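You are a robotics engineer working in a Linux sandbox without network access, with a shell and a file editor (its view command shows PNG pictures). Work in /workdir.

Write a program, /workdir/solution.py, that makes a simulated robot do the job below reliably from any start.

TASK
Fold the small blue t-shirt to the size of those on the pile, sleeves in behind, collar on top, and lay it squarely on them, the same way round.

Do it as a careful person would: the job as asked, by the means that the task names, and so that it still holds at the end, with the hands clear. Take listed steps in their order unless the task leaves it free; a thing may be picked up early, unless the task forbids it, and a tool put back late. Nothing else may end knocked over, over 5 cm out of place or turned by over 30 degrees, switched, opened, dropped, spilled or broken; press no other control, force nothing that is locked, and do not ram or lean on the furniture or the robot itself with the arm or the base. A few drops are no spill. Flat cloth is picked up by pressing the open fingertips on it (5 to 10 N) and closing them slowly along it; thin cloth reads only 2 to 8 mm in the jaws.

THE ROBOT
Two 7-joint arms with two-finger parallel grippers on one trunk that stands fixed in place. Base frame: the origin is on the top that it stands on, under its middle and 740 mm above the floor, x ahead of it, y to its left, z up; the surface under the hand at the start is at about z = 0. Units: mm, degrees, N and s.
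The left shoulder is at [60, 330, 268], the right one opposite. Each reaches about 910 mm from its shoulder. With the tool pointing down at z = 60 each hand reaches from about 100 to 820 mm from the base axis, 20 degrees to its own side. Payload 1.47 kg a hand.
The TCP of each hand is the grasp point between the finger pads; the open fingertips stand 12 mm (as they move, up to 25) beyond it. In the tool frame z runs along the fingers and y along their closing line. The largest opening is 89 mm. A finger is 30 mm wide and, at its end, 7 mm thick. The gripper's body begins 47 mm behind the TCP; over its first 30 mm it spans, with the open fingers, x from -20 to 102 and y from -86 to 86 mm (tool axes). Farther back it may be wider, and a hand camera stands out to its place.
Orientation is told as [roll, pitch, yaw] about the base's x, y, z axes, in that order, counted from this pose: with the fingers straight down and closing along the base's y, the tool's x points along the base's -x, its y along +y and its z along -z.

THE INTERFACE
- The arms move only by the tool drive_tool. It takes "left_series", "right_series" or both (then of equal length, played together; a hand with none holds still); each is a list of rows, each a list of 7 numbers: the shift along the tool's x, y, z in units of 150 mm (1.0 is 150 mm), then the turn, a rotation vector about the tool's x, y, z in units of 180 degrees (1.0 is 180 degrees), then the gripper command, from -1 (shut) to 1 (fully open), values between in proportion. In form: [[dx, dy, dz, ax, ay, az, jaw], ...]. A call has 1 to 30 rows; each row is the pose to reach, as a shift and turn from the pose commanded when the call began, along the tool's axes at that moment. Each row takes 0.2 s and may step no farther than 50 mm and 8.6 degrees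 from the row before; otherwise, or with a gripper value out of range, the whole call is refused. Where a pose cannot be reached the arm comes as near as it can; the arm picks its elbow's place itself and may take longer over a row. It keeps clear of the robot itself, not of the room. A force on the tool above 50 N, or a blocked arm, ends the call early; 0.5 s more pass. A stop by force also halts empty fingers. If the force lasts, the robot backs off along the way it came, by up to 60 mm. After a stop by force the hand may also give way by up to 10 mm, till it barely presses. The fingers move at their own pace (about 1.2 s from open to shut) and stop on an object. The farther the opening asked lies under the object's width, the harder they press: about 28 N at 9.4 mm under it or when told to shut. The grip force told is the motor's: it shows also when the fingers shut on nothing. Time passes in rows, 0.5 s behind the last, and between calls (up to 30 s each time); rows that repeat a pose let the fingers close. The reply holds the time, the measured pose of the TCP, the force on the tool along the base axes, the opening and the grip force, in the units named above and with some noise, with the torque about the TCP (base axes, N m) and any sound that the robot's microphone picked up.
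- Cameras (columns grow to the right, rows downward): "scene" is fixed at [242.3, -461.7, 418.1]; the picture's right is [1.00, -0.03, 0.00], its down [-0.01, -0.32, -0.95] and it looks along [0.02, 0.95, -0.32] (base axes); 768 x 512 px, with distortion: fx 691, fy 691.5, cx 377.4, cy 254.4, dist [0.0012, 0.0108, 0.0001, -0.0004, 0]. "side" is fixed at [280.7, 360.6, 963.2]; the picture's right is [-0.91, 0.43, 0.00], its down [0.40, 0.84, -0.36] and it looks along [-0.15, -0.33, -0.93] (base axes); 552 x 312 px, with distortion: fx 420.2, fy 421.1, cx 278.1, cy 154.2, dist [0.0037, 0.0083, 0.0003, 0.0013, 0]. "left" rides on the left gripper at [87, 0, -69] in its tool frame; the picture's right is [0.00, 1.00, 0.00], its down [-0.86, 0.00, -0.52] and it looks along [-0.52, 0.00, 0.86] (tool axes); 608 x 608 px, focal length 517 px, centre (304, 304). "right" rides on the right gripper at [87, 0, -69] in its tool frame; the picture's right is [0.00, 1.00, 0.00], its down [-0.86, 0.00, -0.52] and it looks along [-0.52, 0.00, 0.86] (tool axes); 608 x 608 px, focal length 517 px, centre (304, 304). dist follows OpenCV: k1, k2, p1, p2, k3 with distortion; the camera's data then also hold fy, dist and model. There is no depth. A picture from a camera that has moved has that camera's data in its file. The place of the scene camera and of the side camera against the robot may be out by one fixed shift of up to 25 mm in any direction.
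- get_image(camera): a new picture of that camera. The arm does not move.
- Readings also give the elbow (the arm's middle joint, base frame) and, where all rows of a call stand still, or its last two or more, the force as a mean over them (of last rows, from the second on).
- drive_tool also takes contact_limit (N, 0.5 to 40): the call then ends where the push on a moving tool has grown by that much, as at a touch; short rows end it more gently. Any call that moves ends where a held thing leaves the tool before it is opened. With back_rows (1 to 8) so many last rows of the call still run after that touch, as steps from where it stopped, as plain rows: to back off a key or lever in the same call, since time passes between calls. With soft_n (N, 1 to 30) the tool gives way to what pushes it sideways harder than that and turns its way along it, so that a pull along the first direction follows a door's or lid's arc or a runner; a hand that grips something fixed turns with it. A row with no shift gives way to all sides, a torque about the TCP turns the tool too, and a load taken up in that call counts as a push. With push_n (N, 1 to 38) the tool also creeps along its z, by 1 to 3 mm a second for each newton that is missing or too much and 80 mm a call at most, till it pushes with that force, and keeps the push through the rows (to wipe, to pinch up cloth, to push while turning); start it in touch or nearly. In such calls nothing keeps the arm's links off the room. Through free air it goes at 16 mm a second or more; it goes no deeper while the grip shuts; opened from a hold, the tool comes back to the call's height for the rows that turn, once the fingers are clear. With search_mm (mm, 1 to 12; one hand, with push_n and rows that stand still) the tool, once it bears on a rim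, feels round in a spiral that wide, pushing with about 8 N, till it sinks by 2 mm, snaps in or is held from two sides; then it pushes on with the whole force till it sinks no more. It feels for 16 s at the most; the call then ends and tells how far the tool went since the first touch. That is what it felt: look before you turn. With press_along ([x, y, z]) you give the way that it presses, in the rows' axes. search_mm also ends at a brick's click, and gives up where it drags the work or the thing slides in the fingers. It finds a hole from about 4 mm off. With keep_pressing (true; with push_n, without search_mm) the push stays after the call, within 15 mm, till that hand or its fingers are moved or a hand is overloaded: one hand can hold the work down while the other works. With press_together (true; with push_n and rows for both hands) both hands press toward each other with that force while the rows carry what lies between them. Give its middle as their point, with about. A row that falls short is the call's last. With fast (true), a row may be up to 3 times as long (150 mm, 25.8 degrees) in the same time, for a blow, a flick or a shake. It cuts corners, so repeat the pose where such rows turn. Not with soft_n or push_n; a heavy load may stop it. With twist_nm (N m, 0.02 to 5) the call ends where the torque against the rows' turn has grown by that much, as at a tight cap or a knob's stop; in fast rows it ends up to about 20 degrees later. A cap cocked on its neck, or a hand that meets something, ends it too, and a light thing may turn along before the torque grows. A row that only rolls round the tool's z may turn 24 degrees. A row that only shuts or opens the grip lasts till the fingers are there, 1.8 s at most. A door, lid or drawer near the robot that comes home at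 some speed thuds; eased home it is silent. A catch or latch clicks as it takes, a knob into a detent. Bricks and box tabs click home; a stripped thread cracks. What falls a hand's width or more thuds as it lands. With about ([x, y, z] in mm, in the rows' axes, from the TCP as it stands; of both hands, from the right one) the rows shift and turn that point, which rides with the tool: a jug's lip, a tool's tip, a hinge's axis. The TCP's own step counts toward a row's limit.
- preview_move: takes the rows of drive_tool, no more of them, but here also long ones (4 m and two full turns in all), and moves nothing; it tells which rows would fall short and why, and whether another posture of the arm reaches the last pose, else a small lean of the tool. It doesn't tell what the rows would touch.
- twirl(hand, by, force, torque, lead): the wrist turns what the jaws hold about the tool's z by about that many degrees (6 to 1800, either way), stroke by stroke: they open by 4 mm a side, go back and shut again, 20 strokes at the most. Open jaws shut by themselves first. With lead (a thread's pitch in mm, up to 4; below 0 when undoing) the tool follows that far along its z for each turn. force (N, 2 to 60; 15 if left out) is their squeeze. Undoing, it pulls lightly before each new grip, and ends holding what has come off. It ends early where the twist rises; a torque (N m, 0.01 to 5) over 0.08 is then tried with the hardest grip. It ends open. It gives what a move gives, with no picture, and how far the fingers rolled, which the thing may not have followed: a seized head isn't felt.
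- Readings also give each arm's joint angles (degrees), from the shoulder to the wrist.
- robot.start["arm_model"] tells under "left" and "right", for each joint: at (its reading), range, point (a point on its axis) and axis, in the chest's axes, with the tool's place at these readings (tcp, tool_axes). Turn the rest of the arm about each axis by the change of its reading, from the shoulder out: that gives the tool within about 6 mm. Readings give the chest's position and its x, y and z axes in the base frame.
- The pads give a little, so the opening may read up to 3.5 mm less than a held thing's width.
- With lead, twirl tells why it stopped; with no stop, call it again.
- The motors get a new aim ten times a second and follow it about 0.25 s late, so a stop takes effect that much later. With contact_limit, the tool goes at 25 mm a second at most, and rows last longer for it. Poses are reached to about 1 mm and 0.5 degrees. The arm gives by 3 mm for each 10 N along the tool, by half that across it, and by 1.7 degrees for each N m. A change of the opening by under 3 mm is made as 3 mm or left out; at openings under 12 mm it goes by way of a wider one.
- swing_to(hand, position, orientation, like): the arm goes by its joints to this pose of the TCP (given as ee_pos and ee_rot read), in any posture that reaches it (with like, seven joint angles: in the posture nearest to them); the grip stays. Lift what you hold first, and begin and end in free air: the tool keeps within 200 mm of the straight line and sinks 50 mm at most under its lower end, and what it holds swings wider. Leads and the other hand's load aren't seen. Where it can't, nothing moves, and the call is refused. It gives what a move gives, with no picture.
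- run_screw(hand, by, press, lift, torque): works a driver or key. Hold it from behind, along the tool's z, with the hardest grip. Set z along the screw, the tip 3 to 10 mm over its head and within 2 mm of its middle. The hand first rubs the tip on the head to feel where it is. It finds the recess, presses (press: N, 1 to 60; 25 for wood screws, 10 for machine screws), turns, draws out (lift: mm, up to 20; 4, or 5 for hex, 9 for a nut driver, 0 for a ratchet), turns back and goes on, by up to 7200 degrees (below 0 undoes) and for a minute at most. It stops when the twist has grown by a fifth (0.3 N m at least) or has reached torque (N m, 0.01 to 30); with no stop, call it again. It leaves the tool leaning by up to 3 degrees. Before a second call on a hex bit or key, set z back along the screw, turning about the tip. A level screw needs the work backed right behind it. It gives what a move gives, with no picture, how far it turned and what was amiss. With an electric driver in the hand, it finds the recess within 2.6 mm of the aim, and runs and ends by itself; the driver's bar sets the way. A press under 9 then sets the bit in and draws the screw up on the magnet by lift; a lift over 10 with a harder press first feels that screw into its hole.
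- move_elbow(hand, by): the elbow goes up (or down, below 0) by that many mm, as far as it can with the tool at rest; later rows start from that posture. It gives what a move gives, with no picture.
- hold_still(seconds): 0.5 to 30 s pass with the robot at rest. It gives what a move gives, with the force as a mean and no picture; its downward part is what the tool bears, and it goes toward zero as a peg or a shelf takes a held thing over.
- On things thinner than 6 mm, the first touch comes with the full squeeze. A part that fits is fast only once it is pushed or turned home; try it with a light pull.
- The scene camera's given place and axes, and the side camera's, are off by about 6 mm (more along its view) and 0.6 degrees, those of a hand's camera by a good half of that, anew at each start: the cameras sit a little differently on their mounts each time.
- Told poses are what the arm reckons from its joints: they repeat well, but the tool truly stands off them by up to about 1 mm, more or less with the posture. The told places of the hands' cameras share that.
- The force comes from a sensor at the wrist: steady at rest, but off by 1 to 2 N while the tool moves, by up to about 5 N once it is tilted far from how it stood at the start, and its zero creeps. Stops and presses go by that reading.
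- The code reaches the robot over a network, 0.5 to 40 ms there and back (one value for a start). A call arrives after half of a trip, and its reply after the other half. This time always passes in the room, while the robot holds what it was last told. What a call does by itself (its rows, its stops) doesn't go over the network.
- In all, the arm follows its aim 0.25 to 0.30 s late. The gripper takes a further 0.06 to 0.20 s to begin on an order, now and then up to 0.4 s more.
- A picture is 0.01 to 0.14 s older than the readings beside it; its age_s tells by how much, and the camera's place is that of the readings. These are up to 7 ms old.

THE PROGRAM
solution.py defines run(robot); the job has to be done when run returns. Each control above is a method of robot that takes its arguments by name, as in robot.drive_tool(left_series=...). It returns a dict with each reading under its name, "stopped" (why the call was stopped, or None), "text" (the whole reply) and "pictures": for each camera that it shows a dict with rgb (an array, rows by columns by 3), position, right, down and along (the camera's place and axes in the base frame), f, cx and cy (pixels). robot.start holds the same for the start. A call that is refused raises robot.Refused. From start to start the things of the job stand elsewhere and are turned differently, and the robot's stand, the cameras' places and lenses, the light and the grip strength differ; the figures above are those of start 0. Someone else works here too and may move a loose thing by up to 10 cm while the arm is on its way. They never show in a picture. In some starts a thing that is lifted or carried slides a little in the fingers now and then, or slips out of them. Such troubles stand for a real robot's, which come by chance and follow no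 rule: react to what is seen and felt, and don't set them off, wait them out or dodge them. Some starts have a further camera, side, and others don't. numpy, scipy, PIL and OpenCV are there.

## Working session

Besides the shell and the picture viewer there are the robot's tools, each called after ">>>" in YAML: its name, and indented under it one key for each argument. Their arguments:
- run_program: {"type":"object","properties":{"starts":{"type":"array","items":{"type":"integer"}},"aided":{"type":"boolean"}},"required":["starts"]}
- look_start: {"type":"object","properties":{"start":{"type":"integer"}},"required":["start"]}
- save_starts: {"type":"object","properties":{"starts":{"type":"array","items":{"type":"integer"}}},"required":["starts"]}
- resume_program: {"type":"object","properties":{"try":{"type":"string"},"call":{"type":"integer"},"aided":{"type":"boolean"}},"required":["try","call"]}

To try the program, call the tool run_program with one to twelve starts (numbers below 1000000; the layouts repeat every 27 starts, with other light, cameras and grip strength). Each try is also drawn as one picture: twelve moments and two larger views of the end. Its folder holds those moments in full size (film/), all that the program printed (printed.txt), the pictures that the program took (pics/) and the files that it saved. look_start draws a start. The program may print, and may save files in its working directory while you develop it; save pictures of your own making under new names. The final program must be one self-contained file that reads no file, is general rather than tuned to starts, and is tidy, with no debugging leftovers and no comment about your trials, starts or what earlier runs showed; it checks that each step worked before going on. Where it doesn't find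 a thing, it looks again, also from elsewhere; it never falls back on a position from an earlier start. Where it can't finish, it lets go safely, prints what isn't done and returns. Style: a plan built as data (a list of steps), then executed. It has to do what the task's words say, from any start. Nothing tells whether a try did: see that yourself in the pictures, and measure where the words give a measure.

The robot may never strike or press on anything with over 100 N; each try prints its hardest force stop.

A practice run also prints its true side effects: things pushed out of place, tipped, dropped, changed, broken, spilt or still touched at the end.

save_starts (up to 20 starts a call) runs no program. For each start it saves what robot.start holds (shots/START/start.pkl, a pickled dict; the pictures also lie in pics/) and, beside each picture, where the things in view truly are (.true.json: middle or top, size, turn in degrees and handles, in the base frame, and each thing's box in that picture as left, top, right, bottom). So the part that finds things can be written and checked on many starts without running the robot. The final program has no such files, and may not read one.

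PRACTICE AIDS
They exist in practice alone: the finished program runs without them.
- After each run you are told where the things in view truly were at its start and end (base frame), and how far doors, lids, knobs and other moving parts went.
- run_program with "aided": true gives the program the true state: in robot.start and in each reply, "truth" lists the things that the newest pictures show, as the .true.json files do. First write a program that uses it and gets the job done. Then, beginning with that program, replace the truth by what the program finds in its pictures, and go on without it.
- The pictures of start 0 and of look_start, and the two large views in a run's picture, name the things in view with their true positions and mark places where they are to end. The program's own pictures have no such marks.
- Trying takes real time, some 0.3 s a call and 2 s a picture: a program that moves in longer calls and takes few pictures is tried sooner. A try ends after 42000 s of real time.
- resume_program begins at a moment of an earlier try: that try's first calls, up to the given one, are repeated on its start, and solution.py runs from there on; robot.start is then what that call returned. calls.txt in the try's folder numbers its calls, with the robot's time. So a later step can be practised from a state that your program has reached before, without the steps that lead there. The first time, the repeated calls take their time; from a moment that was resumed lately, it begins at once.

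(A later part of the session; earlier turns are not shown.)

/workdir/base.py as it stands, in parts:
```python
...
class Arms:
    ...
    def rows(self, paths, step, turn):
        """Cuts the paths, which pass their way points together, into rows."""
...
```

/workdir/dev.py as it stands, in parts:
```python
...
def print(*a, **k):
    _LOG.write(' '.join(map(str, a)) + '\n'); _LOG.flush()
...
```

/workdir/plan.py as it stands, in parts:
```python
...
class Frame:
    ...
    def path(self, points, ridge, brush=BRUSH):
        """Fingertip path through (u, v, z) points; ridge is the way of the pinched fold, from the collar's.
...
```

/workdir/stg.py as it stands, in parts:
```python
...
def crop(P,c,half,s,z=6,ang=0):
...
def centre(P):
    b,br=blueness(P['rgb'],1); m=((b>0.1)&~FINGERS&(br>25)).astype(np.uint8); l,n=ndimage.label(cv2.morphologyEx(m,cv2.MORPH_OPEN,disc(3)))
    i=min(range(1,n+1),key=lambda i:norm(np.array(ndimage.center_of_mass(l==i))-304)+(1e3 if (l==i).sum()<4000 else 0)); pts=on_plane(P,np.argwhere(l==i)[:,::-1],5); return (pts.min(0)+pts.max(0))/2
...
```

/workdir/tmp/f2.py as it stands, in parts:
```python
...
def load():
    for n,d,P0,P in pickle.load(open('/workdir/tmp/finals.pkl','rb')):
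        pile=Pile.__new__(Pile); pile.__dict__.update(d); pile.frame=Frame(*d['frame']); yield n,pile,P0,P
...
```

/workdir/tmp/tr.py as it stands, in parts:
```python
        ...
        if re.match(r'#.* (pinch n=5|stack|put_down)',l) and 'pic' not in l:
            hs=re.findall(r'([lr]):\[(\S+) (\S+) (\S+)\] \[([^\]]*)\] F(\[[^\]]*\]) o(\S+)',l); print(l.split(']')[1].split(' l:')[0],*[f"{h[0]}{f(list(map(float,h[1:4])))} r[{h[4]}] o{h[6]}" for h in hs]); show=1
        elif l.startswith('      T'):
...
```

View /workdir/tmp/s.png

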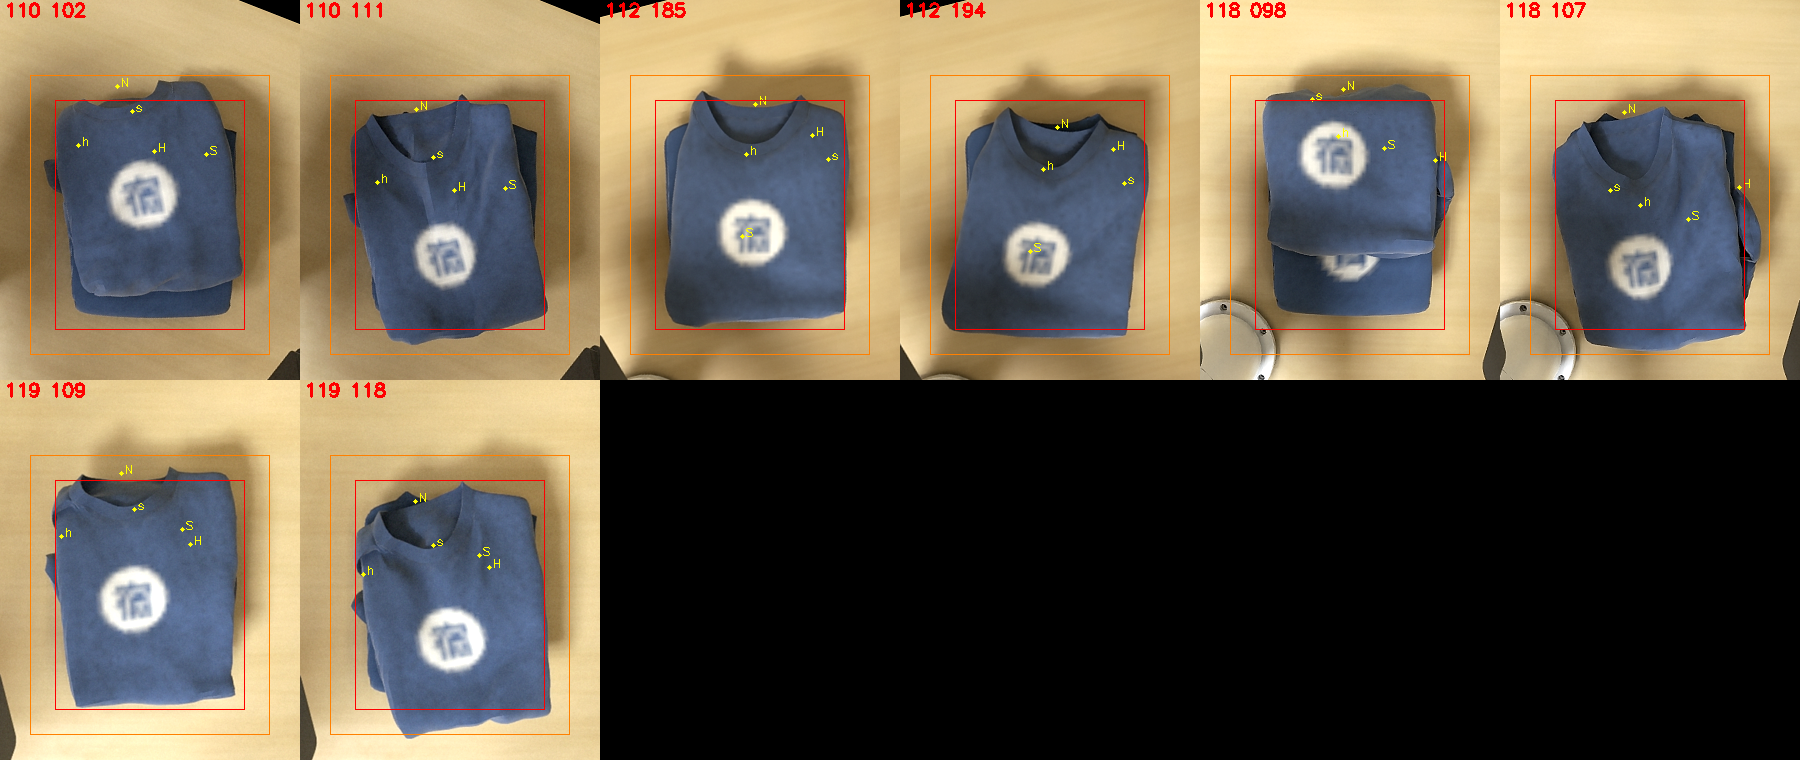

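```bash
cd /workdir && cat tmp/st5.py; rm -f tmp/s.png; python3 tmp/st5.py 020 0.42 8 108 112 113 131 123; for s in 108 112 113 131; do echo == $s; grep -E '^(STATE|HEM|SHOULDERS|TIPS|LAY|MERIT|SITE|FIT)' runs/020_start$s/log.txt | cut -c1-110 | head -44; done
```

```text
"""st5.py RUN scale starts: the pictures from the last cuff look to the hem fold"""
import sys; sys.path.insert(0,'/workdir')
from stg import *
run,s=sys.argv[1],float(sys.argv[2]); rows=[]; N=int(sys.argv[3])
for st in sys.argv[4:]:
    d=f'/workdir/runs/{run}_start{st}/'; L=open(d+'log.txt').read().split('\n')
    i=[k for k,l in enumerate(L) if l.startswith('STEP draw')][0]
    pics=[(k,int(l.split()[0][1:])) for k,l in enumerate(L) if ' pic find_shirt' in l]
    first=max(j for j,(k,n) in enumerate(pics) if k<i); ims=[]
    for k,n in pics[first:first+N]:
        P=pickle.load(open(glob.glob(d+f'v_{n:03d}_*')[0],'rb')); im=crop(P,centre(P),(250,250),s); cv2.putText(im,f"{st} #{n}",(4,14),0,0.5,(255,0,0),1); ims.append(im)
    rows.append(np.hstack(ims+[ims[0]*0]*(N-len(ims))))
cv2.imwrite('/workdir/tmp/s.png',np.vstack(rows)[...,::-1])
== 108
LAYOUT 0 {}
STATE 34264 0.29 up False [380.8  26. ] -48 misfit 40.99 sleeves -60.0
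SITE [545.5  52.3] -50 [16.6  5.   0.   0. ]
TIPS [260.2 281.8] [373.5  40.4]
FIT 2 0.0 {'left': [[270, 258, 27, 112, -6, 14, 0], [367, 472, 33, 40, 0, 0, 30]], 'right': [[361, 60, 26, 123
LAY 0 256 11.25
STATE 92560 0.37 up False [303.9 477.7] 113 misfit 18.16 sleeves -8.0
HEM 0 False [317.6  91.2] [551.4 214. ]
FIT 9 0.0 {'left': [[531, 208, 24, -152, 0, 0, 0], [367, 472, 33, -137, 0, 0, 30]], 'right': [[331, 102, 26, 2
LAY 0 251 11.25
STATE 129596 0.54 down False [565.1  51.1] -48 misfit 0.83 sleeves 34.0
MERIT [  5.    0.  -31.6]
SHOULDERS 0 False [380.2  24.1] [632.8 176.7]
SHOULDERS 0 True [380.2  24.1] [632.8 176.7]
FIT -18 0.0 {'left': [[617, 167, 25, -149, -4, -3, 0], [367, 472, 33, -137, 0, 0, 30]], 'right': [[405, 47, 28
LAY 0 262 11.25
STATE 113076 0.38 up True [276.6 405.9] 120 misfit 18.16 sleeves 32.0
HEM 0 False [342.6  21.8] [574.9 139.5]
SITE [172.5 295.7] 164 [25.   2.8 21.8  0. ]
HEM 180 False [342.6  21.8] [574.9 139.5]
HEM 0 True [342.6  21.8] [574.9 139.5]
HEM 0 False [342.6  21.8] [574.9 139.5]
HEM 180 False [342.6  21.8] [574.9 139.5]
HEM 0 True [342.6  21.8] [574.9 139.5]
TIPS [122.5 256.9] [342.6  21.8]
TIPS [574.9 139.5] [464.9 447. ]
FIT 9 0.0 {'left': [[450, 433, 24, -137, 0, 0, 0], [367, 472, 33, -137, 0, 0, 30]], 'right': [[556, 145, 24, 1
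LAY 0 266 10.421033880794198
STATE 112092 0.37 up False [534.3 384.8] 39 misfit 4.64 sleeves 28.0
HEM 180 False [154.7 273.9] [321.6  20.5]
FIT -6 0.0 {'left': [[173, 248, 28, 123, -15, 23, 0], [618, 305, 42, 74, 27, 0, 30]], 'right': [[307, 39, 25, 
LAY 0 278 18.25
STATE 118544 0.43 up True [169.5 250.3] 171 misfit 1.64 sleeves -20.0
TIPS [528.8  33.6] [613.9 330. ]
FIT 9 0.0 {'left': [[598, 318, 24, -144, 0, 0, 0], [367, 472, 33, -137, 0, 0, 30]], 'right': [[520, 51, 24, 11
LAY 0 265 11.25
STATE 109752 0.4 down False [536.1  80.4] -49 misfit 1.8 sleeves 2.0
HEM 0 False [157.4 286.9] [372.2  32. ]
FIT -6 0.0 {'left': [[190, 272, 28, -50, -18, 21, 0], [367, 472, 33, -137, 0, 0, 30]], 'right': [[361, 57, 27,
LAY 0 270 6.218736835358527
STATE 121684 0.43 down False [226.7  95.7] -133 misfit 2.88 sleeves 32.0
HEM 180 False [597.9 266.9] [390.8 489.5]
HEM 0 True [597.9 266.9] [390.8 489.5]
SHOULDERS 180 False [146.7 249.6] [369.7  29.9]
== 112
LAYOUT 4 {}
STATE 33700 0.27 up False [ 476.6 -254.3] -39 misfit 43.17 sleeves -64.0
SITE [ 600.1 -117.6] -14 [19.2 16.8 22.5 25. ]
TIPS [327.3 -19.3] [ 463.2 -246.4]
FIT 11 0.0 {'left': [[336, -37, 24, 109, 0, 0, 0], [209, 111, 37, 76, 0, 13, 30]], 'right': [[451, -231, 24, 1
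LAY 0 266 11.25
STATE 89832 0.4 up False [193.4  86.7] 145 misfit 18.16 sleeves -4.0
HEM 0 False [ 398.7 -231.9] [521.2  29.9]
FIT 11 0.0 {'left': [[522, 6, 24, 65, 0, 0, 0], [209, 111, 37, 76, 0, 13, 30]], 'right': [[410, -214, 24, 65, 
LAY 0 264 11.25
STATE 116496 0.43 down False [145.3 -92.8] -180 misfit 2.84 sleeves -34.0
SITE [167. -30.] 180 [25.  16.8 25.  20. ]
HEM 180 False [ 528.7 -191.3] [575.8  52. ]
FIT 25 0.0 {'left': [[572, 31, 24, 79, 0, 0, 0], [603, 104, 33, 90, 0, 0, 30]], 'right': [[540, -172, 24, -101
LAY 0 225 25.0
STATE 118144 0.42 down False [189.5 -59.8] -179 misfit 2.04 sleeves -18.0
SHOULDERS 180 False [218.   77.4] [ 252.4 -179.5]
FIT 12 0.0 {'left': [[223, 57, 24, 98, 0, 0, 0], [221, 104, 33, 90, 0, 0, 30]], 'right': [[231, -156, 27, -82,
LAY 0 234 11.5
STATE 120608 0.47 down False [652.2 -46.7] -4 misfit 0.85 sleeves 6.0
MERIT [16.8 -2.5 25. ]
FIT 25 0.0 {'left': [[533, 115, 24, -4, 0, 0, 0], [543, 190, 37, -4, 0, 0, 30]], 'right': [[511, -205, 24, -4,
FIT 22 0.0 {'left': [[536, 142, 24, -5, 0, 0, 0], [542, 193, 42, -5, 9, 9, 30]], 'right': [[514, -211, 24, -5,
FIT 22 0.0 {'left': [[532, 138, 24, -4, 0, 0, 0], [537, 192, 42, -4, 9, 9, 30]], 'right': [[522, -217, 24, -4,
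STATE 124332 0.45 down False [645.2 -48.2] -6 misfit 1.08 sleeves 24.0
HEM 0 False [247.1 126.2] [ 223.9 -124.7]
FIT 11 0.0 {'left': [[252, 105, 24, 85, 0, 0, 0], [209, 111, 37, 76, 0, 13, 30]], 'right': [[231, -104, 24, 85
LAY 0 216 7.75
STATE 124108 0.5 down False [ 609.  -110.1] -11 misfit 0.84 sleeves 12.0
SHOULDERS 0 False [ 503.4 -253.7] [598.   31.7]
FIT 25 0.0 {'left': [[592, 11, 24, 72, 0, 0, 0], [580, 25, 33, 76, 0, 0, 30]], 'right': [[519, -237, 24, 72, 0
LAY 0 294 25.0
STATE 135112 0.6 down False [573.8 -88.3] -9 misfit 0.97 sleeves 10.0
HEM 0 False [185.8 117.7] [ 125.3 -164. ]
FIT 11 0.0 {'left': [[188, 95, 25, 78, 1, 2, 0], [209, 111, 37, 76, 0, 13, 30]], 'right': [[140, -138, 27, 78,
LAY 0 250 10.3999820174771
STATE 130532 0.64 down False [605.3 -97. ] -12 misfit 0.92 sleeves 18.0
MERIT [16.8 22.8 25. ]
FIT 25 0.0 {'left': [[512, 95, 24, -12, 0, 0, 0], [529, 153, 37, -12, 0, 0, 30]], 'right': [[475, -252, 24, -1
FIT 25 0.0 {'left': [[550, 88, 24, -13, 0, 0, 0], [488, -72, 40, -13, 0, 0, 30]], 'right': [[250, 136, 24, -13
FIT 25 0.0 {'right': [[478, -244, 24, -10, 0, 0, 0], [484, -68, 40, -10, 0, 0, 30]], 'left': [[173, -163, 24, 
FIT 22 0.0 {'left': [[191, 49, 24, 77, 0, -1, 0], [626, -42, 48, 77, 0, 0, 30]], 'right': [[166, -63, 24, -94,
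FIT 25 0.0 {'right': [[402, -52, 24, -103, 0, 0, 0], [597, -101, 34, 76, 0, 0, 30]]}
FIT 1 27.0 {'left': [[618, -40, 24, 71, 0, 0, 0], [227, -422, 123, 76, 0, -31, 30]], 'right': [[575, -156, 24,
== 113
LAYOUT 5 {}
STATE 34284 0.26 up False [358.2 430.4] 102 misfit 43.27 sleeves -52.0
SITE [657.5 237.6] -19 [12.   5.   0.  13.2]
TIPS [451.  187.5] [330.9 404.3]
FIT 4 0.0 {'left': [[344, 389, 24, 131, 0, 0, 0], [287, 504, 33, 71, 0, 0, 30]], 'right': [[431, 191, 24, 170,
LAY 0 283 4.0
STATE 68268 0.34 up False [489.8 238.4] -29 misfit 25.67 sleeves -6.0
HEM 0 False [473.1 216.1] [425.2 491.8]
FIT 4 0.0 {'left': [[406, 467, 24, 100, 0, 0, 0], [287, 504, 33, 71, 0, 0, 30]], 'right': [[466, 235, 25, 100,
LAY 0 303 4.0
STATE 130348 0.53 down False [533.4 497.2] 61 misfit 1.88 sleeves 70.0
HEM 0 False [210.6 202. ] [485.3  88. ]
SITE [284.1 436.5] 155 [22.5  3.8 17.8  0. ]
HEM 180 False [210.6 202. ] [485.3  88. ]
HEM 0 True [210.6 202. ] [485.3  88. ]
SHOULDERS 0 False [641.4 374.9] [376.9 525.7]
SHOULDERS 0 True [641.4 374.9] [376.9 525.7]
HEM 0 False [210.6 202. ] [479.9  87.6]
HEM 180 False [210.6 202. ] [479.9  87.6]
HEM 0 True [210.6 202. ] [479.9  87.6]
TIPS [664.4 256.9] [484.1 519.3]
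TIPS [600.5 234.8] [484.1 519.3]
FIT 2 0.0 {'left': [[481, 500, 24, 81, 0, 0, 0], [287, 504, 33, 71, 0, 0, 30]], 'right': [[602, 243, 28, 78, 6
LAY 0 299 4.0
STATE 107136 0.46 up True [295.2 486.3] 131 misfit 7.92 sleeves 0.0
HEM 0 False [462.9 107.7] [645.1 324.4]
FIT 4 0.0 {'left': [[627, 312, 24, 50, 0, 0, 0], [287, 504, 33, 71, 0, 0, 30]], 'right': [[474, 126, 24, 50, 0
LAY 0 276 4.0
STATE 136592 0.68 down False [671.6 258. ] -17 misfit 0.72 sleeves 44.0
MERIT [ 5.   0.  11.5]
FIT 25 0.0 {'left': [[630, 468, 24, -17, 0, 0, 0], [633, 496, 37, -17, 0, 0, 30]], 'right': [[491, 92, 24, -17
FIT 22 0.0 {'left': [[320, 525, 24, -18, 0, 0, 0], [273, 388, 42, -18, -13, 0, 30]]}
FIT 25 0.0 {'left': [[576, 497, 24, -18, 0, 0, 0], [504, 273, 40, -18, 0, 0, 30]]}
FIT 8 0.0 {'right': [[474, 87, 24, -18, 0, 0, 0], [544, 342, 52, -18, 30, 30, 30]], 'left': [[230, 254, 28, -1
FIT 22 0.0 {'right': [[237, 318, 24, -19, 0, 0, 0], [248, 367, 43, -19, 9, 9, 30]]}
FIT 2 26.0 {'left': [[258, 453, 28, 73, -6, -18, 0], [686, 323, 48, 73, 0, 0, 30]], 'right': [[220, 334, 26, 7
FIT 25 0.0 {'left': [[645, 288, 24, 73, 0, 0, 0], [685, 275, 34, 73, 0, 0, 30]]}
FIT 9 0.0 {'left': [[296, 446, 28, 70, -10, -28, 0], [719, 306, 55, 70, 20, 0, 30]], 'right': [[261, 325, 24, 
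FIT 21 0.0 {'left': [[499, 310, 24, -102, 0, 0, 0], [694, 122, 34, 64, 0, 0, 30]]}
FIT 2 0.0 {'left': [[690, 184, 27, 58, -7, -11, 0], [168, 124, 118, 64, -27, -16, 30]], 'right': [[625, 67, 27
== 131
LAYOUT 23 {}
STATE 34568 0.29 up False [314.5 383.1] 97 misfit 43.24 sleeves -52.0
SITE [521.2 259. ] 34 [ 7.4  6.2 18.8 11.2]
TIPS [285.2 360.4] [446.5 146.6]
FIT -1 0.0 {'left': [[300, 339, 27, -55, -9, 12, 0], [92, 120, 39, -56, -19, 19, 30]], 'right': [[432, 161, 24
LAY 0 272 -0.4734150107937012
STATE 80108 0.37 up False [152.6 222.6] 133 misfit 21.58 sleeves -10.0
HEM 0 False [475.3  70. ] [356.1 279.3]
FIT -1 0.0 {'left': [[376, 266, 24, -60, 0, 0, 0], [92, 120, 39, -56, -19, 19, 30]], 'right': [[467, 89, 24, -
LAY 0 233 -2.483272553358688
STATE 92112 0.35 down False [199.2 -23.7] -135 misfit 4.92 sleeves -64.0
SITE [167. 210.] 180 [25.   9.5 25.   0. ]
HEM 180 False [509.7  81.5] [489.1 307.9]
FIT 22 0.0 {'left': [[511, 269, 24, 95, 0, 0, 0], [603, 344, 33, 90, 0, 0, 30]], 'right': [[502, 102, 24, -85,
LAY 0 216 21.75
STATE 124956 0.46 down False [570.8 359.9] 38 misfit 3.52 sleeves 80.0
SHOULDERS 0 False [600.  186.6] [432.8 435.8]
SHOULDERS 0 True [600.  186.6] [432.8 435.8]
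HEM 0 False [147.5 216. ] [324.7  60.4]
FIT -1 0.0 {'left': [[167, 197, 27, -41, -11, 10, 0], [92, 120, 39, -56, -19, 19, 30]], 'right': [[308, 73, 24
LAY 0 213 -3.6912799852638045
STATE 109740 0.41 down False [547.3 160.8] 22 misfit 2.84 sleeves -8.0
HEM 180 False [565.1 113.6] [383.2 333.6]
FIT 22 0.0 {'left': [[397, 317, 24, 130, 0, 0, 0], [603, 344, 33, 90, 0, 0, 30]], 'right': [[546, 125, 24, 130
LAY 0 267 25.0
STATE 133788 0.65 down False [601.5  92.3] -20 misfit 0.62 sleeves 28.0
MERIT [ -14.8    0.  -167.8]
TIPS [589.  364.2] [591.3  54.1]
FIT -1 0.0 {'left': [[578, 347, 24, -123, 0, 0, 0], [92, 120, 39, -56, -19, 19, 30]], 'right': [[573, 63, 24, 
LAY 0 303 0.7766061704802496
STATE 110076 0.44 up True [215.3 -52. ] -132 misfit 1.77 sleeves -6.0
HEM 0 False [583.9 177.2] [368.2 327.8]
FIT -8 0.0 {'left': [[389, 321, 24, -35, 0, 0, 0], [92, 120, 39, -56, -19, 19, 30]], 'right': [[561, 188, 26, 
LAY 0 230 -2.658186888396699
STATE 114992 0.42 down False [541.  250.8] 34 misfit 1.26 sleeves 0.0
SHOULDERS 0 False [549.9  72. ] [439.8 307.9]
FIT 25 0.0 {'left': [[460, 294, 24, -65, 0, 0, 0], [402, 340, 33, -56, 0, 0, 30]], 'right': [[536, 89, 24, -65
LAY 0 370 20.070433624983536
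STATE 136624 0.68 down False [469.2 253.5] 39 misfit 3.2 sleeves 66.0
HEM 0 False [ 60.9 110.1] [ 275.  -105.5]
FIT -1 0.0 {'left': [[82, 100, 25, -45, -2, 2, 0], [92, 120, 39, -56, -19, 19, 30]], 'right': [[261, -86, 26, 
LAY 0 261 -0.9884445366471937Traceback (most recent call last):
  File "/workdir/tmp/st5.py", line 7, in <module>
    i=[k for k,l in enumerate(L) if l.startswith('STEP draw')][0]
      ~~~~~~~~~~~~~~~~~~~~~~~~~~~~~~~~~~~~~~~~~~~~~~~~~~~~~~~~^^^
IndexError: list index out of range
```

View /workdir/tmp/s.png

```text
The path /workdir/tmp/s.png does not exist. Please provide a valid path.
```

```bash
cd /workdir && cat > tmp/sp.py <<'EOF'
"""sp.py RUN scale N starts: the pictures from which each STATE was read, whole table crop, with the chosen edge"""
import sys; sys.path.insert(0,'/workdir')
from stg import *
run,s,N=sys.argv[1],float(sys.argv[2]),int(sys.argv[3]); rows=[]
for st in sys.argv[4:]:
    d=f'/workdir/runs/{run}_start{st}/'; L=open(d+'log.txt').read().split('\n'); ims=[]; n=None; edge=None; items=[]
    for l in L:
        if ' pic find_shirt' in l: n=int(l.split()[0][1:])
        if l.startswith('STATE'): items.append([n,l,None])
        if l.startswith(('HEM','TIPS','SHOULDERS')) and items: items[-1][2]=l
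    for n,l,e in items[1:N+1]:
        P=pickle.load(open(glob.glob(d+f'v_{n:03d}_*')[0],'rb')); c=np.array([390.,centre(P)[1]]); im=crop(P,c,(330,300),s)
        w=l.split(); cv2.putText(im,f"{st} #{n} {w[3]} {w[-3]} {w[-1]}",(4,14),0,0.45,(255,0,0),1)
        if e:
            cv2.putText(im,e.split('[')[0],(4,30),0,0.45,(255,0,0),1)
            for m in re.findall(r'\[([^\]]*)\]',e):
                p=np.array(m.split(),float)-c; cv2.circle(im,(int((300-p[1])*s),int((330-p[0])*s)),4,(255,0,0),1)
        ims.append(im)
    if ims: rows.append(np.hstack(ims+[ims[0]*0]*(N-len(ims))))
cv2.imwrite('/workdir/tmp/s.png',np.vstack(rows)[...,::-1])
EOF
rm -f tmp/s.png; python3 tmp/sp.py 020 0.41 8 108 112 113 131 123
```

```text
(no output)
```

View /workdir/tmp/s.png

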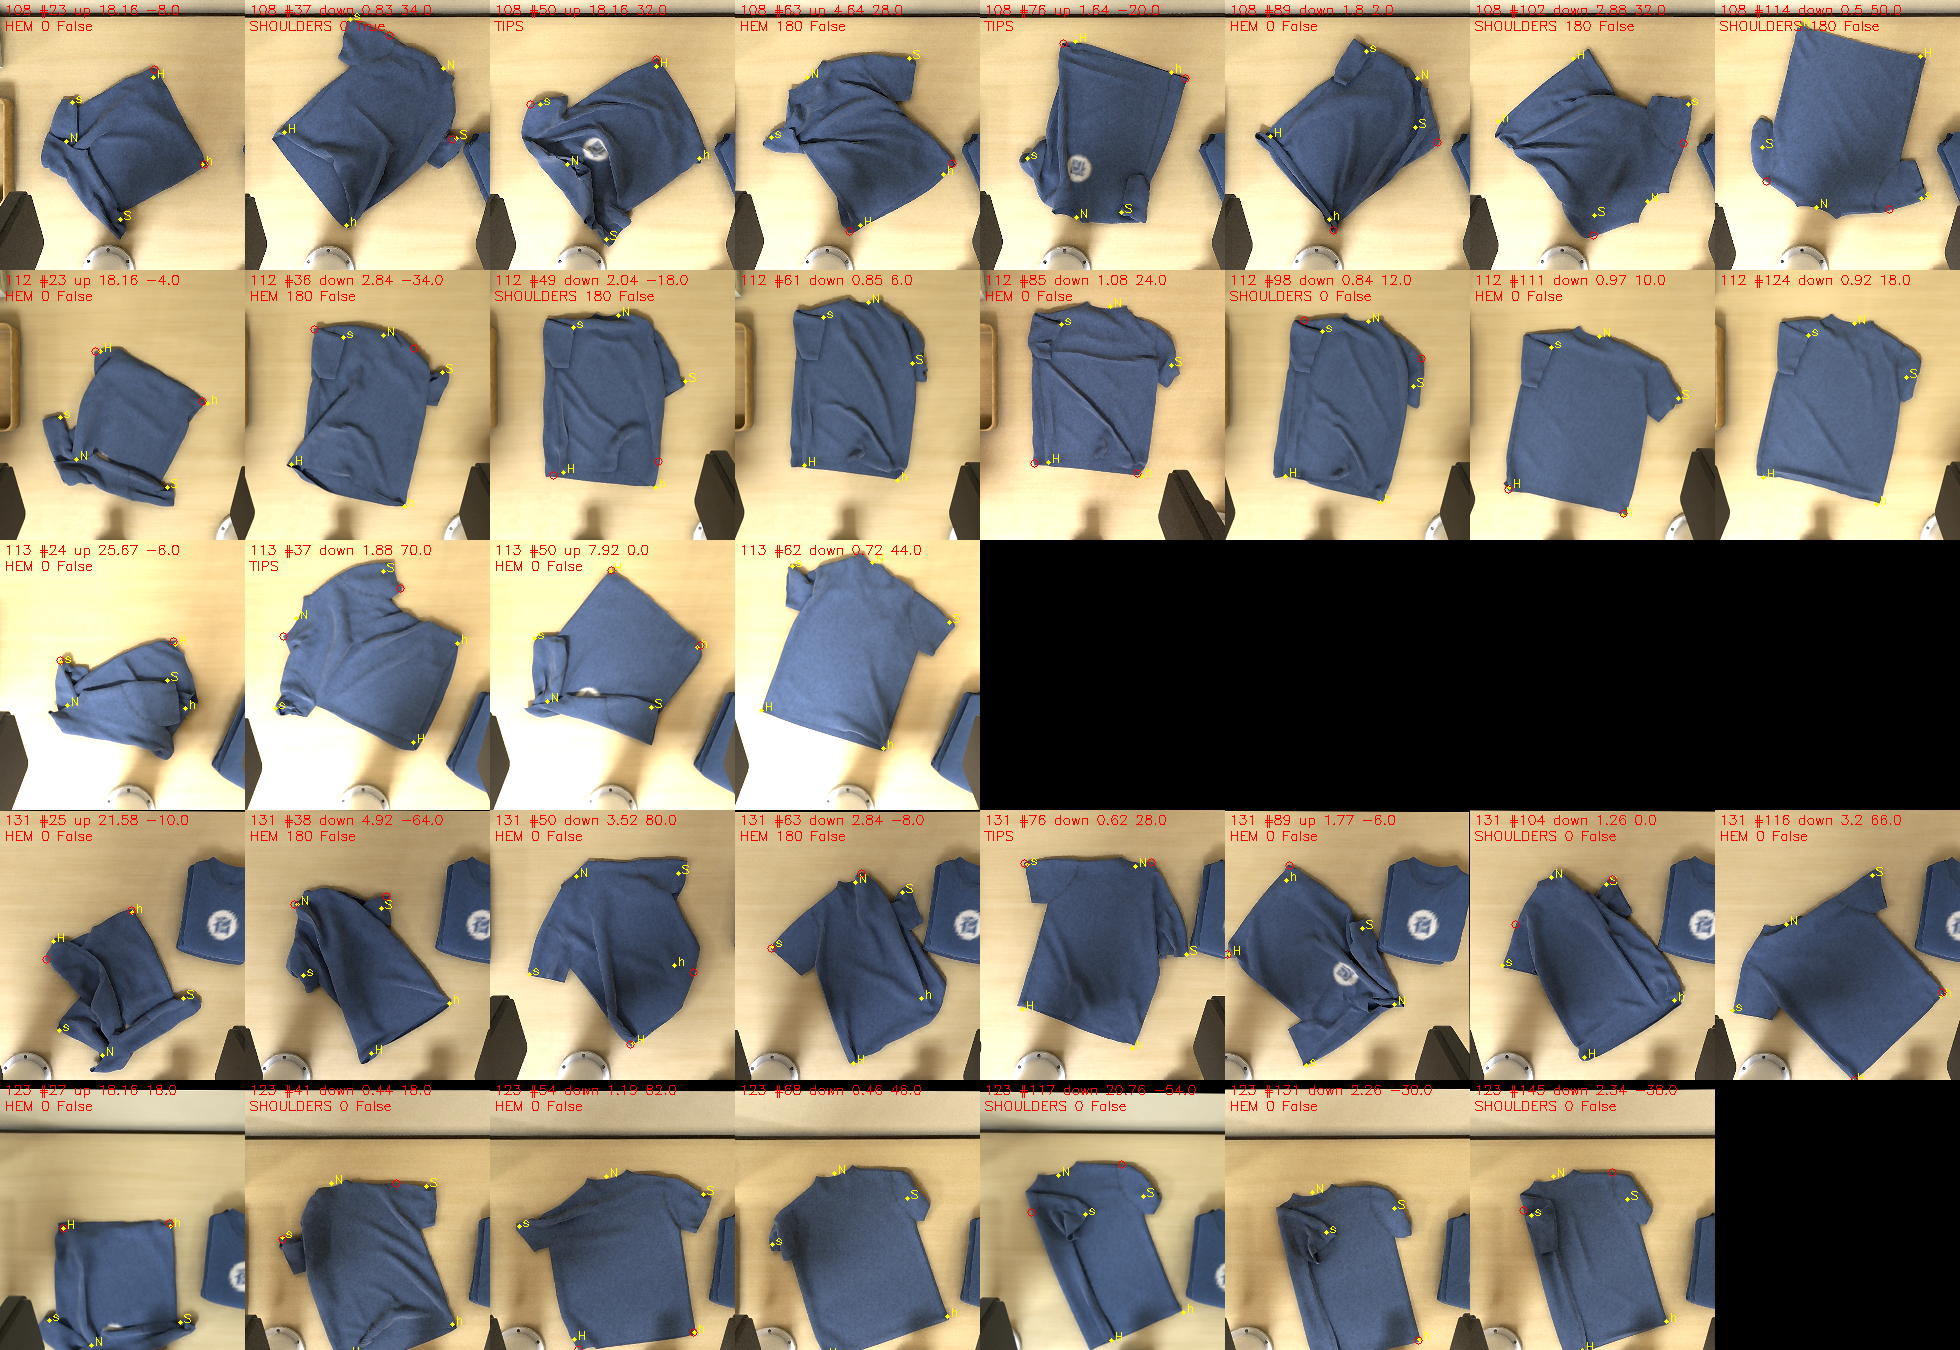

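```bash
cd /workdir && grep -n -B26 -A8 '531' runs/019_start106/log.txt | cut -c1-230 | tail -50
```

```text
116-#49 [2639s t=123.2] pinch n=5 l:[537 124 26.8] [-0 0 172] F[-0.4, -0.9, 6.3] o3.6 g23.2 r:[252 105 26.3] [-0 0 -8] F[-0.3, -0.9, 6.2] o3.2 g22.7
117-      T [195 -165 22] [243 107 22] [573 126 6] [507 -278 6] [625 -85 4] 0.9 28.0 q [9 28 15 117 -12 37 24] [38 24 28 127 -19 34 -91]
118-#50 [2765s t=126.8] put_down n=11 l:[496 -72 37.3] [0 -0 172] F[-0.1, 0.0, -0.1] o3.2 g22.5 r:[214 -6 36.9] [-0 0 -8] F[0.1, 0.0, 0.2] o2.8 g23.1
119:      T [192 -189 21] [205 -4 33] [531 -73 17] [507 -276 7] [621 -80 3] 0.7 42.0 q [28 39 17 97 -14 46 44] [29 3 35 152 -4 26 -105]
120-#51 [2825s t=129.1] release n=5 l:[492 -108 147.9] [0 -0 172] F[-0.1, 0.0, 0.0] o30.4 g0.0 r:[210 -41 146.4] [-0 0 -8] F[0.1, -0.3, -0.2] o30.0 g0.0
121-      T [192 -189 21] [202 -26 4] [523 -99 21] [507 -276 7] [621 -80 3] 0.71 42.0 q [31 34 19 86 -11 62 44] [34 -24 29 152 15 51 -122]
122-#52 [2834s t=131.3] park n=8 l:[310 330 479.2] [0 0 -180] F[0.0, 0.0, 0.0] o88.8 g0.0 r:[311 -331 478.4] [-0 0 180] F[-0.1, -0.2, -0.1] o88.8 g0.0
123-      T [192 -189 21] [202 -26 4] [523 -99 21] [507 -276 7] [621 -80 3] 0.71 42.0 q [9 -35 -5 105 -3 110 4] [-28 -36 14 105 9 110 -13]
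124-#53 [2839s t=132.6] straighten n=0 l:[311 330 479.3] [-0 -0 -180] F[-0.2, -0.1, 0.0] o88.8 g0.1 r:[310 -330 479.3] [0 -0 -180] F[0.0, -0.3, 0.0] o88.8 g0.1
125-      T [192 -189 21] [202 -26 4] [523 -99 21] [507 -276 7] [621 -80 3] 0.71 42.0 q [9 -34 -5 105 -3 110 4] [0 -34 0 105 -0 110 -0]
126-#54 [2842s t=133.8] travel n=3 l:[311 330 479.4] [-0 -0 -180] F[0.0, -0.2, -0.2] o88.8 g0.0 r:[359 -65 576.6] [-0 31 180] F[1.5, -0.4, -0.5] o88.8 g0.1
127-      T [192 -189 21] [202 -26 4] [523 -99 21] [507 -276 7] [621 -80 3] 0.71 42.0 q [9 -34 -5 105 -3 110 4] [-3 -27 36 87 -1 89 34]
--
156-      T [204 -34 26] [196 -20 15] [521 -106 10] [491 -61 38] [616 -86 2] 0.49 41.0 q [-5 -50 67 150 55 66 105] [1 -62 59 158 50 76 120]
157-#65 [3128s t=154.1] pinch n=3 l:[196 22 41.1] [-0 -4 -98] F[0.2, -0.2, -0.1] o41.6 g0.0 r:[178 -94 42.5] [0 3 82] F[0.0, -0.2, 0.2] o42.0 g0.0
158-      T [204 -34 26] [196 -20 15] [521 -106 10] [491 -61 38] [616 -86 2] 0.49 41.0 q [-17 -43 90 153 69 49 98] [3 -33 72 164 50 42 127]
159-#66 [3198s t=157.0] pinch n=5 l:[197 20 27.2] [-0 -4 -98] F[0.2, 0.6, 6.1] o0.0 g18.4 r:[180 -91 28.6] [0 2 82] F[-0.5, -1.8, 6.7] o2.4 g23.1
160-      T [195 -30 29] [190 -20 15] [510 -108 10] [481 -64 38] [606 -89 2] 0.48 41.0 q [-20 -42 94 152 72 47 96] [-1 -29 77 164 51 37 127]
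161-MISS the fingers catch no cloth
162-#67 [3219s t=157.8] let_go n=1 l:[195 21 49.5] [-0 -4 -98] F[0.4, -0.1, -0.5] o0.0 g18.9 r:[177 -98 48.0] [0 3 82] F[0.3, 0.0, 0.0] o2.4 g22.8
163-      T [188 -34 30] [182 -30 11] [508 -109 10] [479 -64 38] [604 -89 2] 0.49 41.0 q [-15 -43 87 153 67 50 99] [5 -35 70 165 50 44 127]
164-#68 [3246s t=159.4] let_go n=1 l:[195 20 49.5] [-0 -4 -98] F[0.4, -0.3, -0.3] o42.4 g0.0 r:[177 -98 47.9] [0 3 82] F[0.0, -0.1, 0.1] o41.6 g0.0
165-      T [188 -38 27] [182 -30 11] [508 -109 10] [479 -64 38] [604 -89 2] 0.49 41.0 q [-15 -43 87 153 67 50 99] [5 -35 70 165 50 44 127]
166-#69 [3254s t=160.8] let_go n=4 l:[195 21 199.0] [-0 -4 -98] F[0.2, 0.1, -0.4] o42.4 g0.1 r:[177 -97 198.9] [0 3 82] F[0.0, -0.1, 0.2] o41.6 g0.0
167-      T [188 -38 27] [182 -30 11] [508 -109 10] [479 -64 38] [604 -89 2] 0.49 41.0 q [-2 -52 56 145 46 75 108] [12 -55 43 153 33 78 130]
168-#70 [3258s t=162.4] park n=5 l:[310 332 478.6] [0 0 -180] F[0.1, -0.2, -0.3] o88.8 g0.0 r:[310 -331 479.7] [0 -0 -180] F[0.1, 0.0, 0.1] o88.8 g0.1
169-      T [188 -38 27] [182 -30 11] [508 -109 10] [479 -64 38] [604 -89 2] 0.49 41.0 q [12 -35 -7 105 -4 109 6] [32 -37 -16 104 -10 112 15]
170-#71 [3262s t=163.8] straighten n=0 l:[310 332 478.6] [0 0 -180] F[0.4, 0.0, -0.4] o88.8 g0.1 r:[310 -330 480.1] [0 0 -180] F[-0.2, -0.3, 0.0] o88.8 g0.1
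171-      T [188 -38 27] [182 -30 11] [508 -109 10] [479 -64 38] [604 -89 2] 0.49 41.0 q [12 -35 -7 105 -4 110 6] [-0 -34 0 105 -0 110 -0]
172-#72 [3265s t=165.2] travel n=4 l:[310 332 478.6] [0 0 -180] F[0.2, -0.2, -0.4] o88.8 g0.0 r:[441 -69 576.8] [-0 31 180] F[1.2, -0.4, -0.2] o88.8 g0.0
173-      T [188 -38 27] [182 -30 11] [508 -109 10] [479 -64 38] [604 -89 2] 0.49 41.0 q [12 -35 -7 106 -4 109 6] [-0 -13 36 79 -10 86 35]
174-#73 pic find_shirt right
175-FRAME [604.  -91.6] -9.0 L [79. 83. 79. 79. 75. 69. 63. 57.] R [89. 91. 89. 87. 89. 91. 91. 89.] top [31. 19.  5.  5.  7.  7.  1. 17. 53.] bottom [433. 437. 437. 437. 437. 435. 437. 407. 139.]
176-FIT 20 0.0 {'left': [[186, 20, 25, 81, -1, -6, 0], [628, -43, 48, 81, 0, 0, 30]], 'right': [[170, -94, 25, -97, -1, -4, 0], [606, -155, 52, -99, 10, 0, 30]]}
177-#74 [3279s t=169.3] travel n=6 l:[185 23 134.9] [-0 -6 -99] F[0.2, -0.1, -0.1] o42.0 g0.0 r:[170 -89 136.1] [0 4 83] F[0.0, -0.2, 0.1] o42.0 g0.1
178-      T [188 -38 27] [182 -30 11] [508 -109 10] [479 -64 38] [604 -89 2] 0.49 41.0 q [1 -48 63 152 54 62 106] [6 -56 58 157 45 73 125]
179-#75 [3302s t=171.6] pinch n=3 l:[185 22 41.9] [-0 -6 -99] F[0.3, -0.2, -0.1] o50.0 g0.1 r:[170 -91 43.2] [0 4 83] F[0.0, -0.2, 0.1] o50.0 g0.0
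180-      T [188 -38 27] [182 -30 11] [508 -109 10] [479 -64 38] [604 -89 2] 0.49 41.0 q [-12 -37 87 155 68 44 99] [2 -38 76 163 54 47 126]
181-#76 [3420s t=175.7] pinch n=5 l:[215 24 52.4] [2 -22 -97] F[2.5, 3.4, -1.8] o2.4 g23.5 r:[191 -23 44.8] [2 -16 81] F[0.4, -1.9, -2.0] o2.4 g23.0
182:    STOP stopped in row 5 (right hand): the force on the tool passed its limit at 531 N (the readings are from after the stop) (hand on the other arm); the com
183-      T [204 -4 64] [203 0 43] [481 -101 10] [456 -54 38] [577 -89 2] 0.44 64.0 q [-9 -26 78 161 87 32 76] [-2 -21 78 161 76 24 106]
184:SETBACK Could not fold the hem up: stopped in row 5 (right hand): the force on the tool passed its limit at 531 N (the readings are from after the stop) (hand on the other arm); the commanded pose is now the measured one.
185-
186-#77 [3491s t=177.9] let_go n=3 l:[183 21 46.6] [0 -4 -99] F[0.4, -0.2, -0.1] o2.4 g23.2 r:[169 -98 50.2] [0 6 83] F[0.1, 0.0, 0.0] o2.4 g23.4
187-      T [165 -52 46] [166 -22 16] [481 -99 10] [452 -53 38] [575 -83 2] 0.48 47.0 q [-11 -36 86 155 62 43 104] [4 -36 71 163 47 48 129]
188-#78 [3552s t=180.3] let_go n=1 l:[183 21 46.6] [0 -4 -99] F[0.1, 0.1, -0.2] o41.6 g0.1 r:[169 -98 49.0] [0 6 83] F[0.0, -0.2, 0.1] o41.6 g0.1
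189-      T [159 -42 30] [163 -23 8] [481 -99 10] [452 -53 38] [575 -83 2] 0.49 41.0 q [-11 -36 86 155 62 43 104] [4 -36 71 163 47 48 129]
190-#79 [3569s t=181.7] let_go n=4 l:[182 18 195.9] [0 -4 -99] F[-0.6, 1.9, -0.1] o41.6 g0.1 r:[172 -96 199.1] [0 6 83] F[0.6, -2.7, 0.0] o41.6 g0.0
191-      T [159 -42 30] [163 -23 8] [481 -99 10] [452 -53 38] [575 -83 2] 0.49 41.0 q [4 -50 54 146 44 71 113] [12 -54 45 151 32 80 130]
192-#80 [3576s t=184.0] park n=5 l:[304 316 487.0] [-2 0 -180] F[0.1, 0.0, -0.1] o88.8 g0.0 r:[314 -325 482.2] [2 -1 179] F[-0.1, -0.2, 0.1] o88.8 g0.1
```

```bash
cd /workdir && cat > tmp/hemstat.py <<'EOF'
import glob,re,sys
import numpy as np
# all two-hand hem pinches: positions, postures, result
for d in sorted(glob.glob('/workdir/runs/0[12][0-9]_start*')):
    run=int(d.split('/')[-1][:3])
    if run<17: continue
    L=open(d+'/log.txt').read().split('\n'); step=''
    for i,l in enumerate(L):
        if l.startswith('STEP'): step=l
        if 'hem up' in step and re.match(r'#\d+ .*(gather|pinch) n=(5|6|7|13)',l) and ' l:' in l and ' r:' in l:
            m=re.findall(r'[lr]:\[(-?\d+) (-?\d+) ([-\d.]+)\] \[(-?\d+) (-?\d+) (-?\d+)\] F\[[^\]]*\] o([-\d.]+)',l)
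            q=[x for x in L[i+1:i+4] if x.startswith('      T')]
            q=q[0].split(' q ')[1] if q else ''
            (a,b)=np.array(m,float)
            if a[2]<45: print(d.split('/')[-1],a.astype(int)[[0,1,3,4,5]],b.astype(int)[[0,1,3,4,5]],'d',int(np.hypot(*(a-b)[:2])),'o',a[6],b[6],q)
EOF
python3 tmp/hemstat.py
```

```text
018_start56 [ 202   49    0   -1 -105] [167 -62   0  -1  86] d 116 o 2.8 4.0 [-18 -54 91 155 74 57 87] [-2 -29 82 162 57 35 122]
018_start57 [188 122   0   6 -84] [196   5   0  -6  96] d 117 o 2.9 2.9 [-0 -31 74 167 47 40 124] [-21 -57 94 149 82 59 96]
018_start60 [219 104   0   1 -75] [244 -24   0   0 105] d 130 o 2.4 2.9 [-10 -25 76 164 49 33 126] [-32 -45 97 147 66 50 88]
018_start62 [176  64   0   0 -84] [206 -46   0  -3 106] d 114 o 1.5 2.7 [-10 -64 89 158 79 66 110] [-20 -44 92 155 71 49 86]
018_start66 [118  56   0   0 -96] [104 -63   0  -7  98] d 119 o 4.5 3.1 [13 -24 76 164 49 32 127] [44 -17 47 172 46 19 129]
018_start68 [217 104   1   2 -88] [211 -10   0  -3  92] d 114 o 0.0 0.0 [-12 -29 81 163 51 35 113] [-30 -23 102 152 52 31 115]
018_start68 [213 112   0   3 -87] [216 -14   0  -2  92] d 126 o 3.2 2.5 [-9 -29 77 164 50 36 115] [-25 -54 94 148 75 58 100]
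018_start71 [210  25   0  -1 -82] [236 -86   0  -1 102] d 114 o 2.3 3.0 [-22 -75 91 149 84 76 108] [-17 -20 81 161 45 29 100]
018_start73 [203 117   0   0 -95] [191   4   0   0  87] d 113 o 2.7 2.4 [12 -21 56 170 40 27 114] [-22 -56 95 145 72 60 112]
018_start75 [190  68   0  -1 -92] [185 -47   0   0  88] d 115 o 3.2 2.4 [-12 -50 88 159 73 54 101] [-13 -39 90 156 65 45 113]
018_start78 [204  90   0   0 -85] [218 -24   0  -1  95] d 114 o 2.5 2.9 [-5 -24 76 164 49 31 120] [-25 -55 93 149 75 59 96]
019_start102 [180  50   0  -2 -89] [188 -68   0   0  91] d 118 o 2.4 2.4 [-11 -54 89 157 75 57 106] [-11 -39 87 160 64 44 109]
019_start103 [201  24   0  -1 -85] [204 -90   0   0  95] d 114 o 4.8 2.7 [-20 -77 90 150 85 78 106] [-5 -23 75 164 47 31 111]
019_start105 [218 100   0   0 -89] [216 -16   0  -1  91] d 116 o 2.0 2.8 [-9 -24 76 164 49 31 112] [-29 -26 100 151 52 34 115]
019_start106 [197  20   0  -4 -98] [180 -91   0   2  82] d 112 o 0.0 2.4 [-20 -42 94 152 72 47 96] [-1 -29 77 164 51 37 127]
019_start83 [ 200   33    0   -2 -102] [167 -79   0   1  85] d 116 o 2.3 2.3 [-19 -46 92 153 70 50 93] [3 -26 76 165 51 34 127]
019_start84 [218 112   0   3 -83] [229  -8   0  -3  97] d 120 o 2.4 2.4 [-12 -31 80 163 52 39 117] [-42 -14 109 151 38 26 117]
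019_start89 [181  72   0  -1 -82] [211 -39   0  -1 108] d 114 o 4.3 3.1 [-3 -26 79 163 53 33 125] [-22 -36 93 153 62 43 90]
019_start91 [169  44   0   0 -98] [144 -67   0   0  90] d 113 o 2.0 2.0 [-10 -53 90 156 74 56 101] [10 -25 75 165 51 31 128]
019_start93 [148  56   0   0 -90] [151 -56   0  -1  90] d 112 o 0.0 2.3 [-4 -61 88 159 77 64 110] [3 -26 80 163 54 32 123]
019_start93 [128  44   0  -4 -94] [140 -64   0  -1  92] d 108 o 0.0 2.3 [12 -20 75 164 52 25 125] [10 -25 75 165 51 31 126]
019_start93 [116  40   0 -12 -98] [124 -76   0   0  94] d 116 o 0.0 3.1 [35 -11 56 168 62 12 114] [23 -23 66 168 46 29 131]
019_start98 [224  56   0  -1 -85] [224 -58   0   0  94] d 114 o 2.9 2.6 [-23 -66 90 153 81 69 100] [-22 -22 89 157 46 31 112]
019_start99 [189  38   0  -1 -87] [198 -81   0   0  93] d 119 o 2.9 2.6 [-16 -52 91 154 73 56 109] [-7 -25 79 163 50 33 113]
020_start110 [ 214   17    0   -3 -103] [193 -94   0   2  78] d 112 o 2.7 3.5 [-24 -62 92 149 80 65 86] [-3 -25 75 164 47 34 130]
020_start112 [ 191   50    0   -1 -103] [165 -63   0   0  86] d 115 o 3.6 3.2 [-15 -48 90 156 72 52 92] [0 -26 80 162 51 34 126]
020_start113 [ 296  447    0  -30 -110] [ 261  325    0    1 -109] d 126 o 1.6 2.4 [-25 6 -12 149 21 53 16] [55 61 31 64 -31 62 16]
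020_start117 [216 -27   0 -21 126] [142  76   0  -4 -54] d 126 o 2.4 3.6 [174 -67 -100 121 -57 82 52] [25 23 53 136 -36 38 -19]
020_start118 [159  29   0  -6 -97] [146 -84   0   4  88] d 113 o 1.6 2.3 [-8 -55 90 157 81 57 98] [6 -31 78 164 51 40 128]
020_start119 [ 372  499    0   -6 -134] [ 281  412    0   26 -135] d 125 o 2.3 1.6 [-16 6 -13 148 6 32 12] [58 68 34 59 -62 46 61]
020_start121 [199 -37   0 -18 128] [115  75   0   0 -52] d 140 o 3.7 3.1 [176 -63 -101 124 -56 76 56] [44 14 36 141 -18 28 -33]
020_start128 [ 244  187    0    1 -104] [216  77   0  -1  87] d 113 o 3.0 3.4 [8 -22 42 175 32 26 94] [-39 -46 108 132 62 51 120]
020_start133 [222   3   0  -4 -91] [ 213 -112    1    3   89] d 115 o 2.0 3.2 [-26 -61 94 147 81 64 98] [-10 -29 78 164 51 37 112]
```

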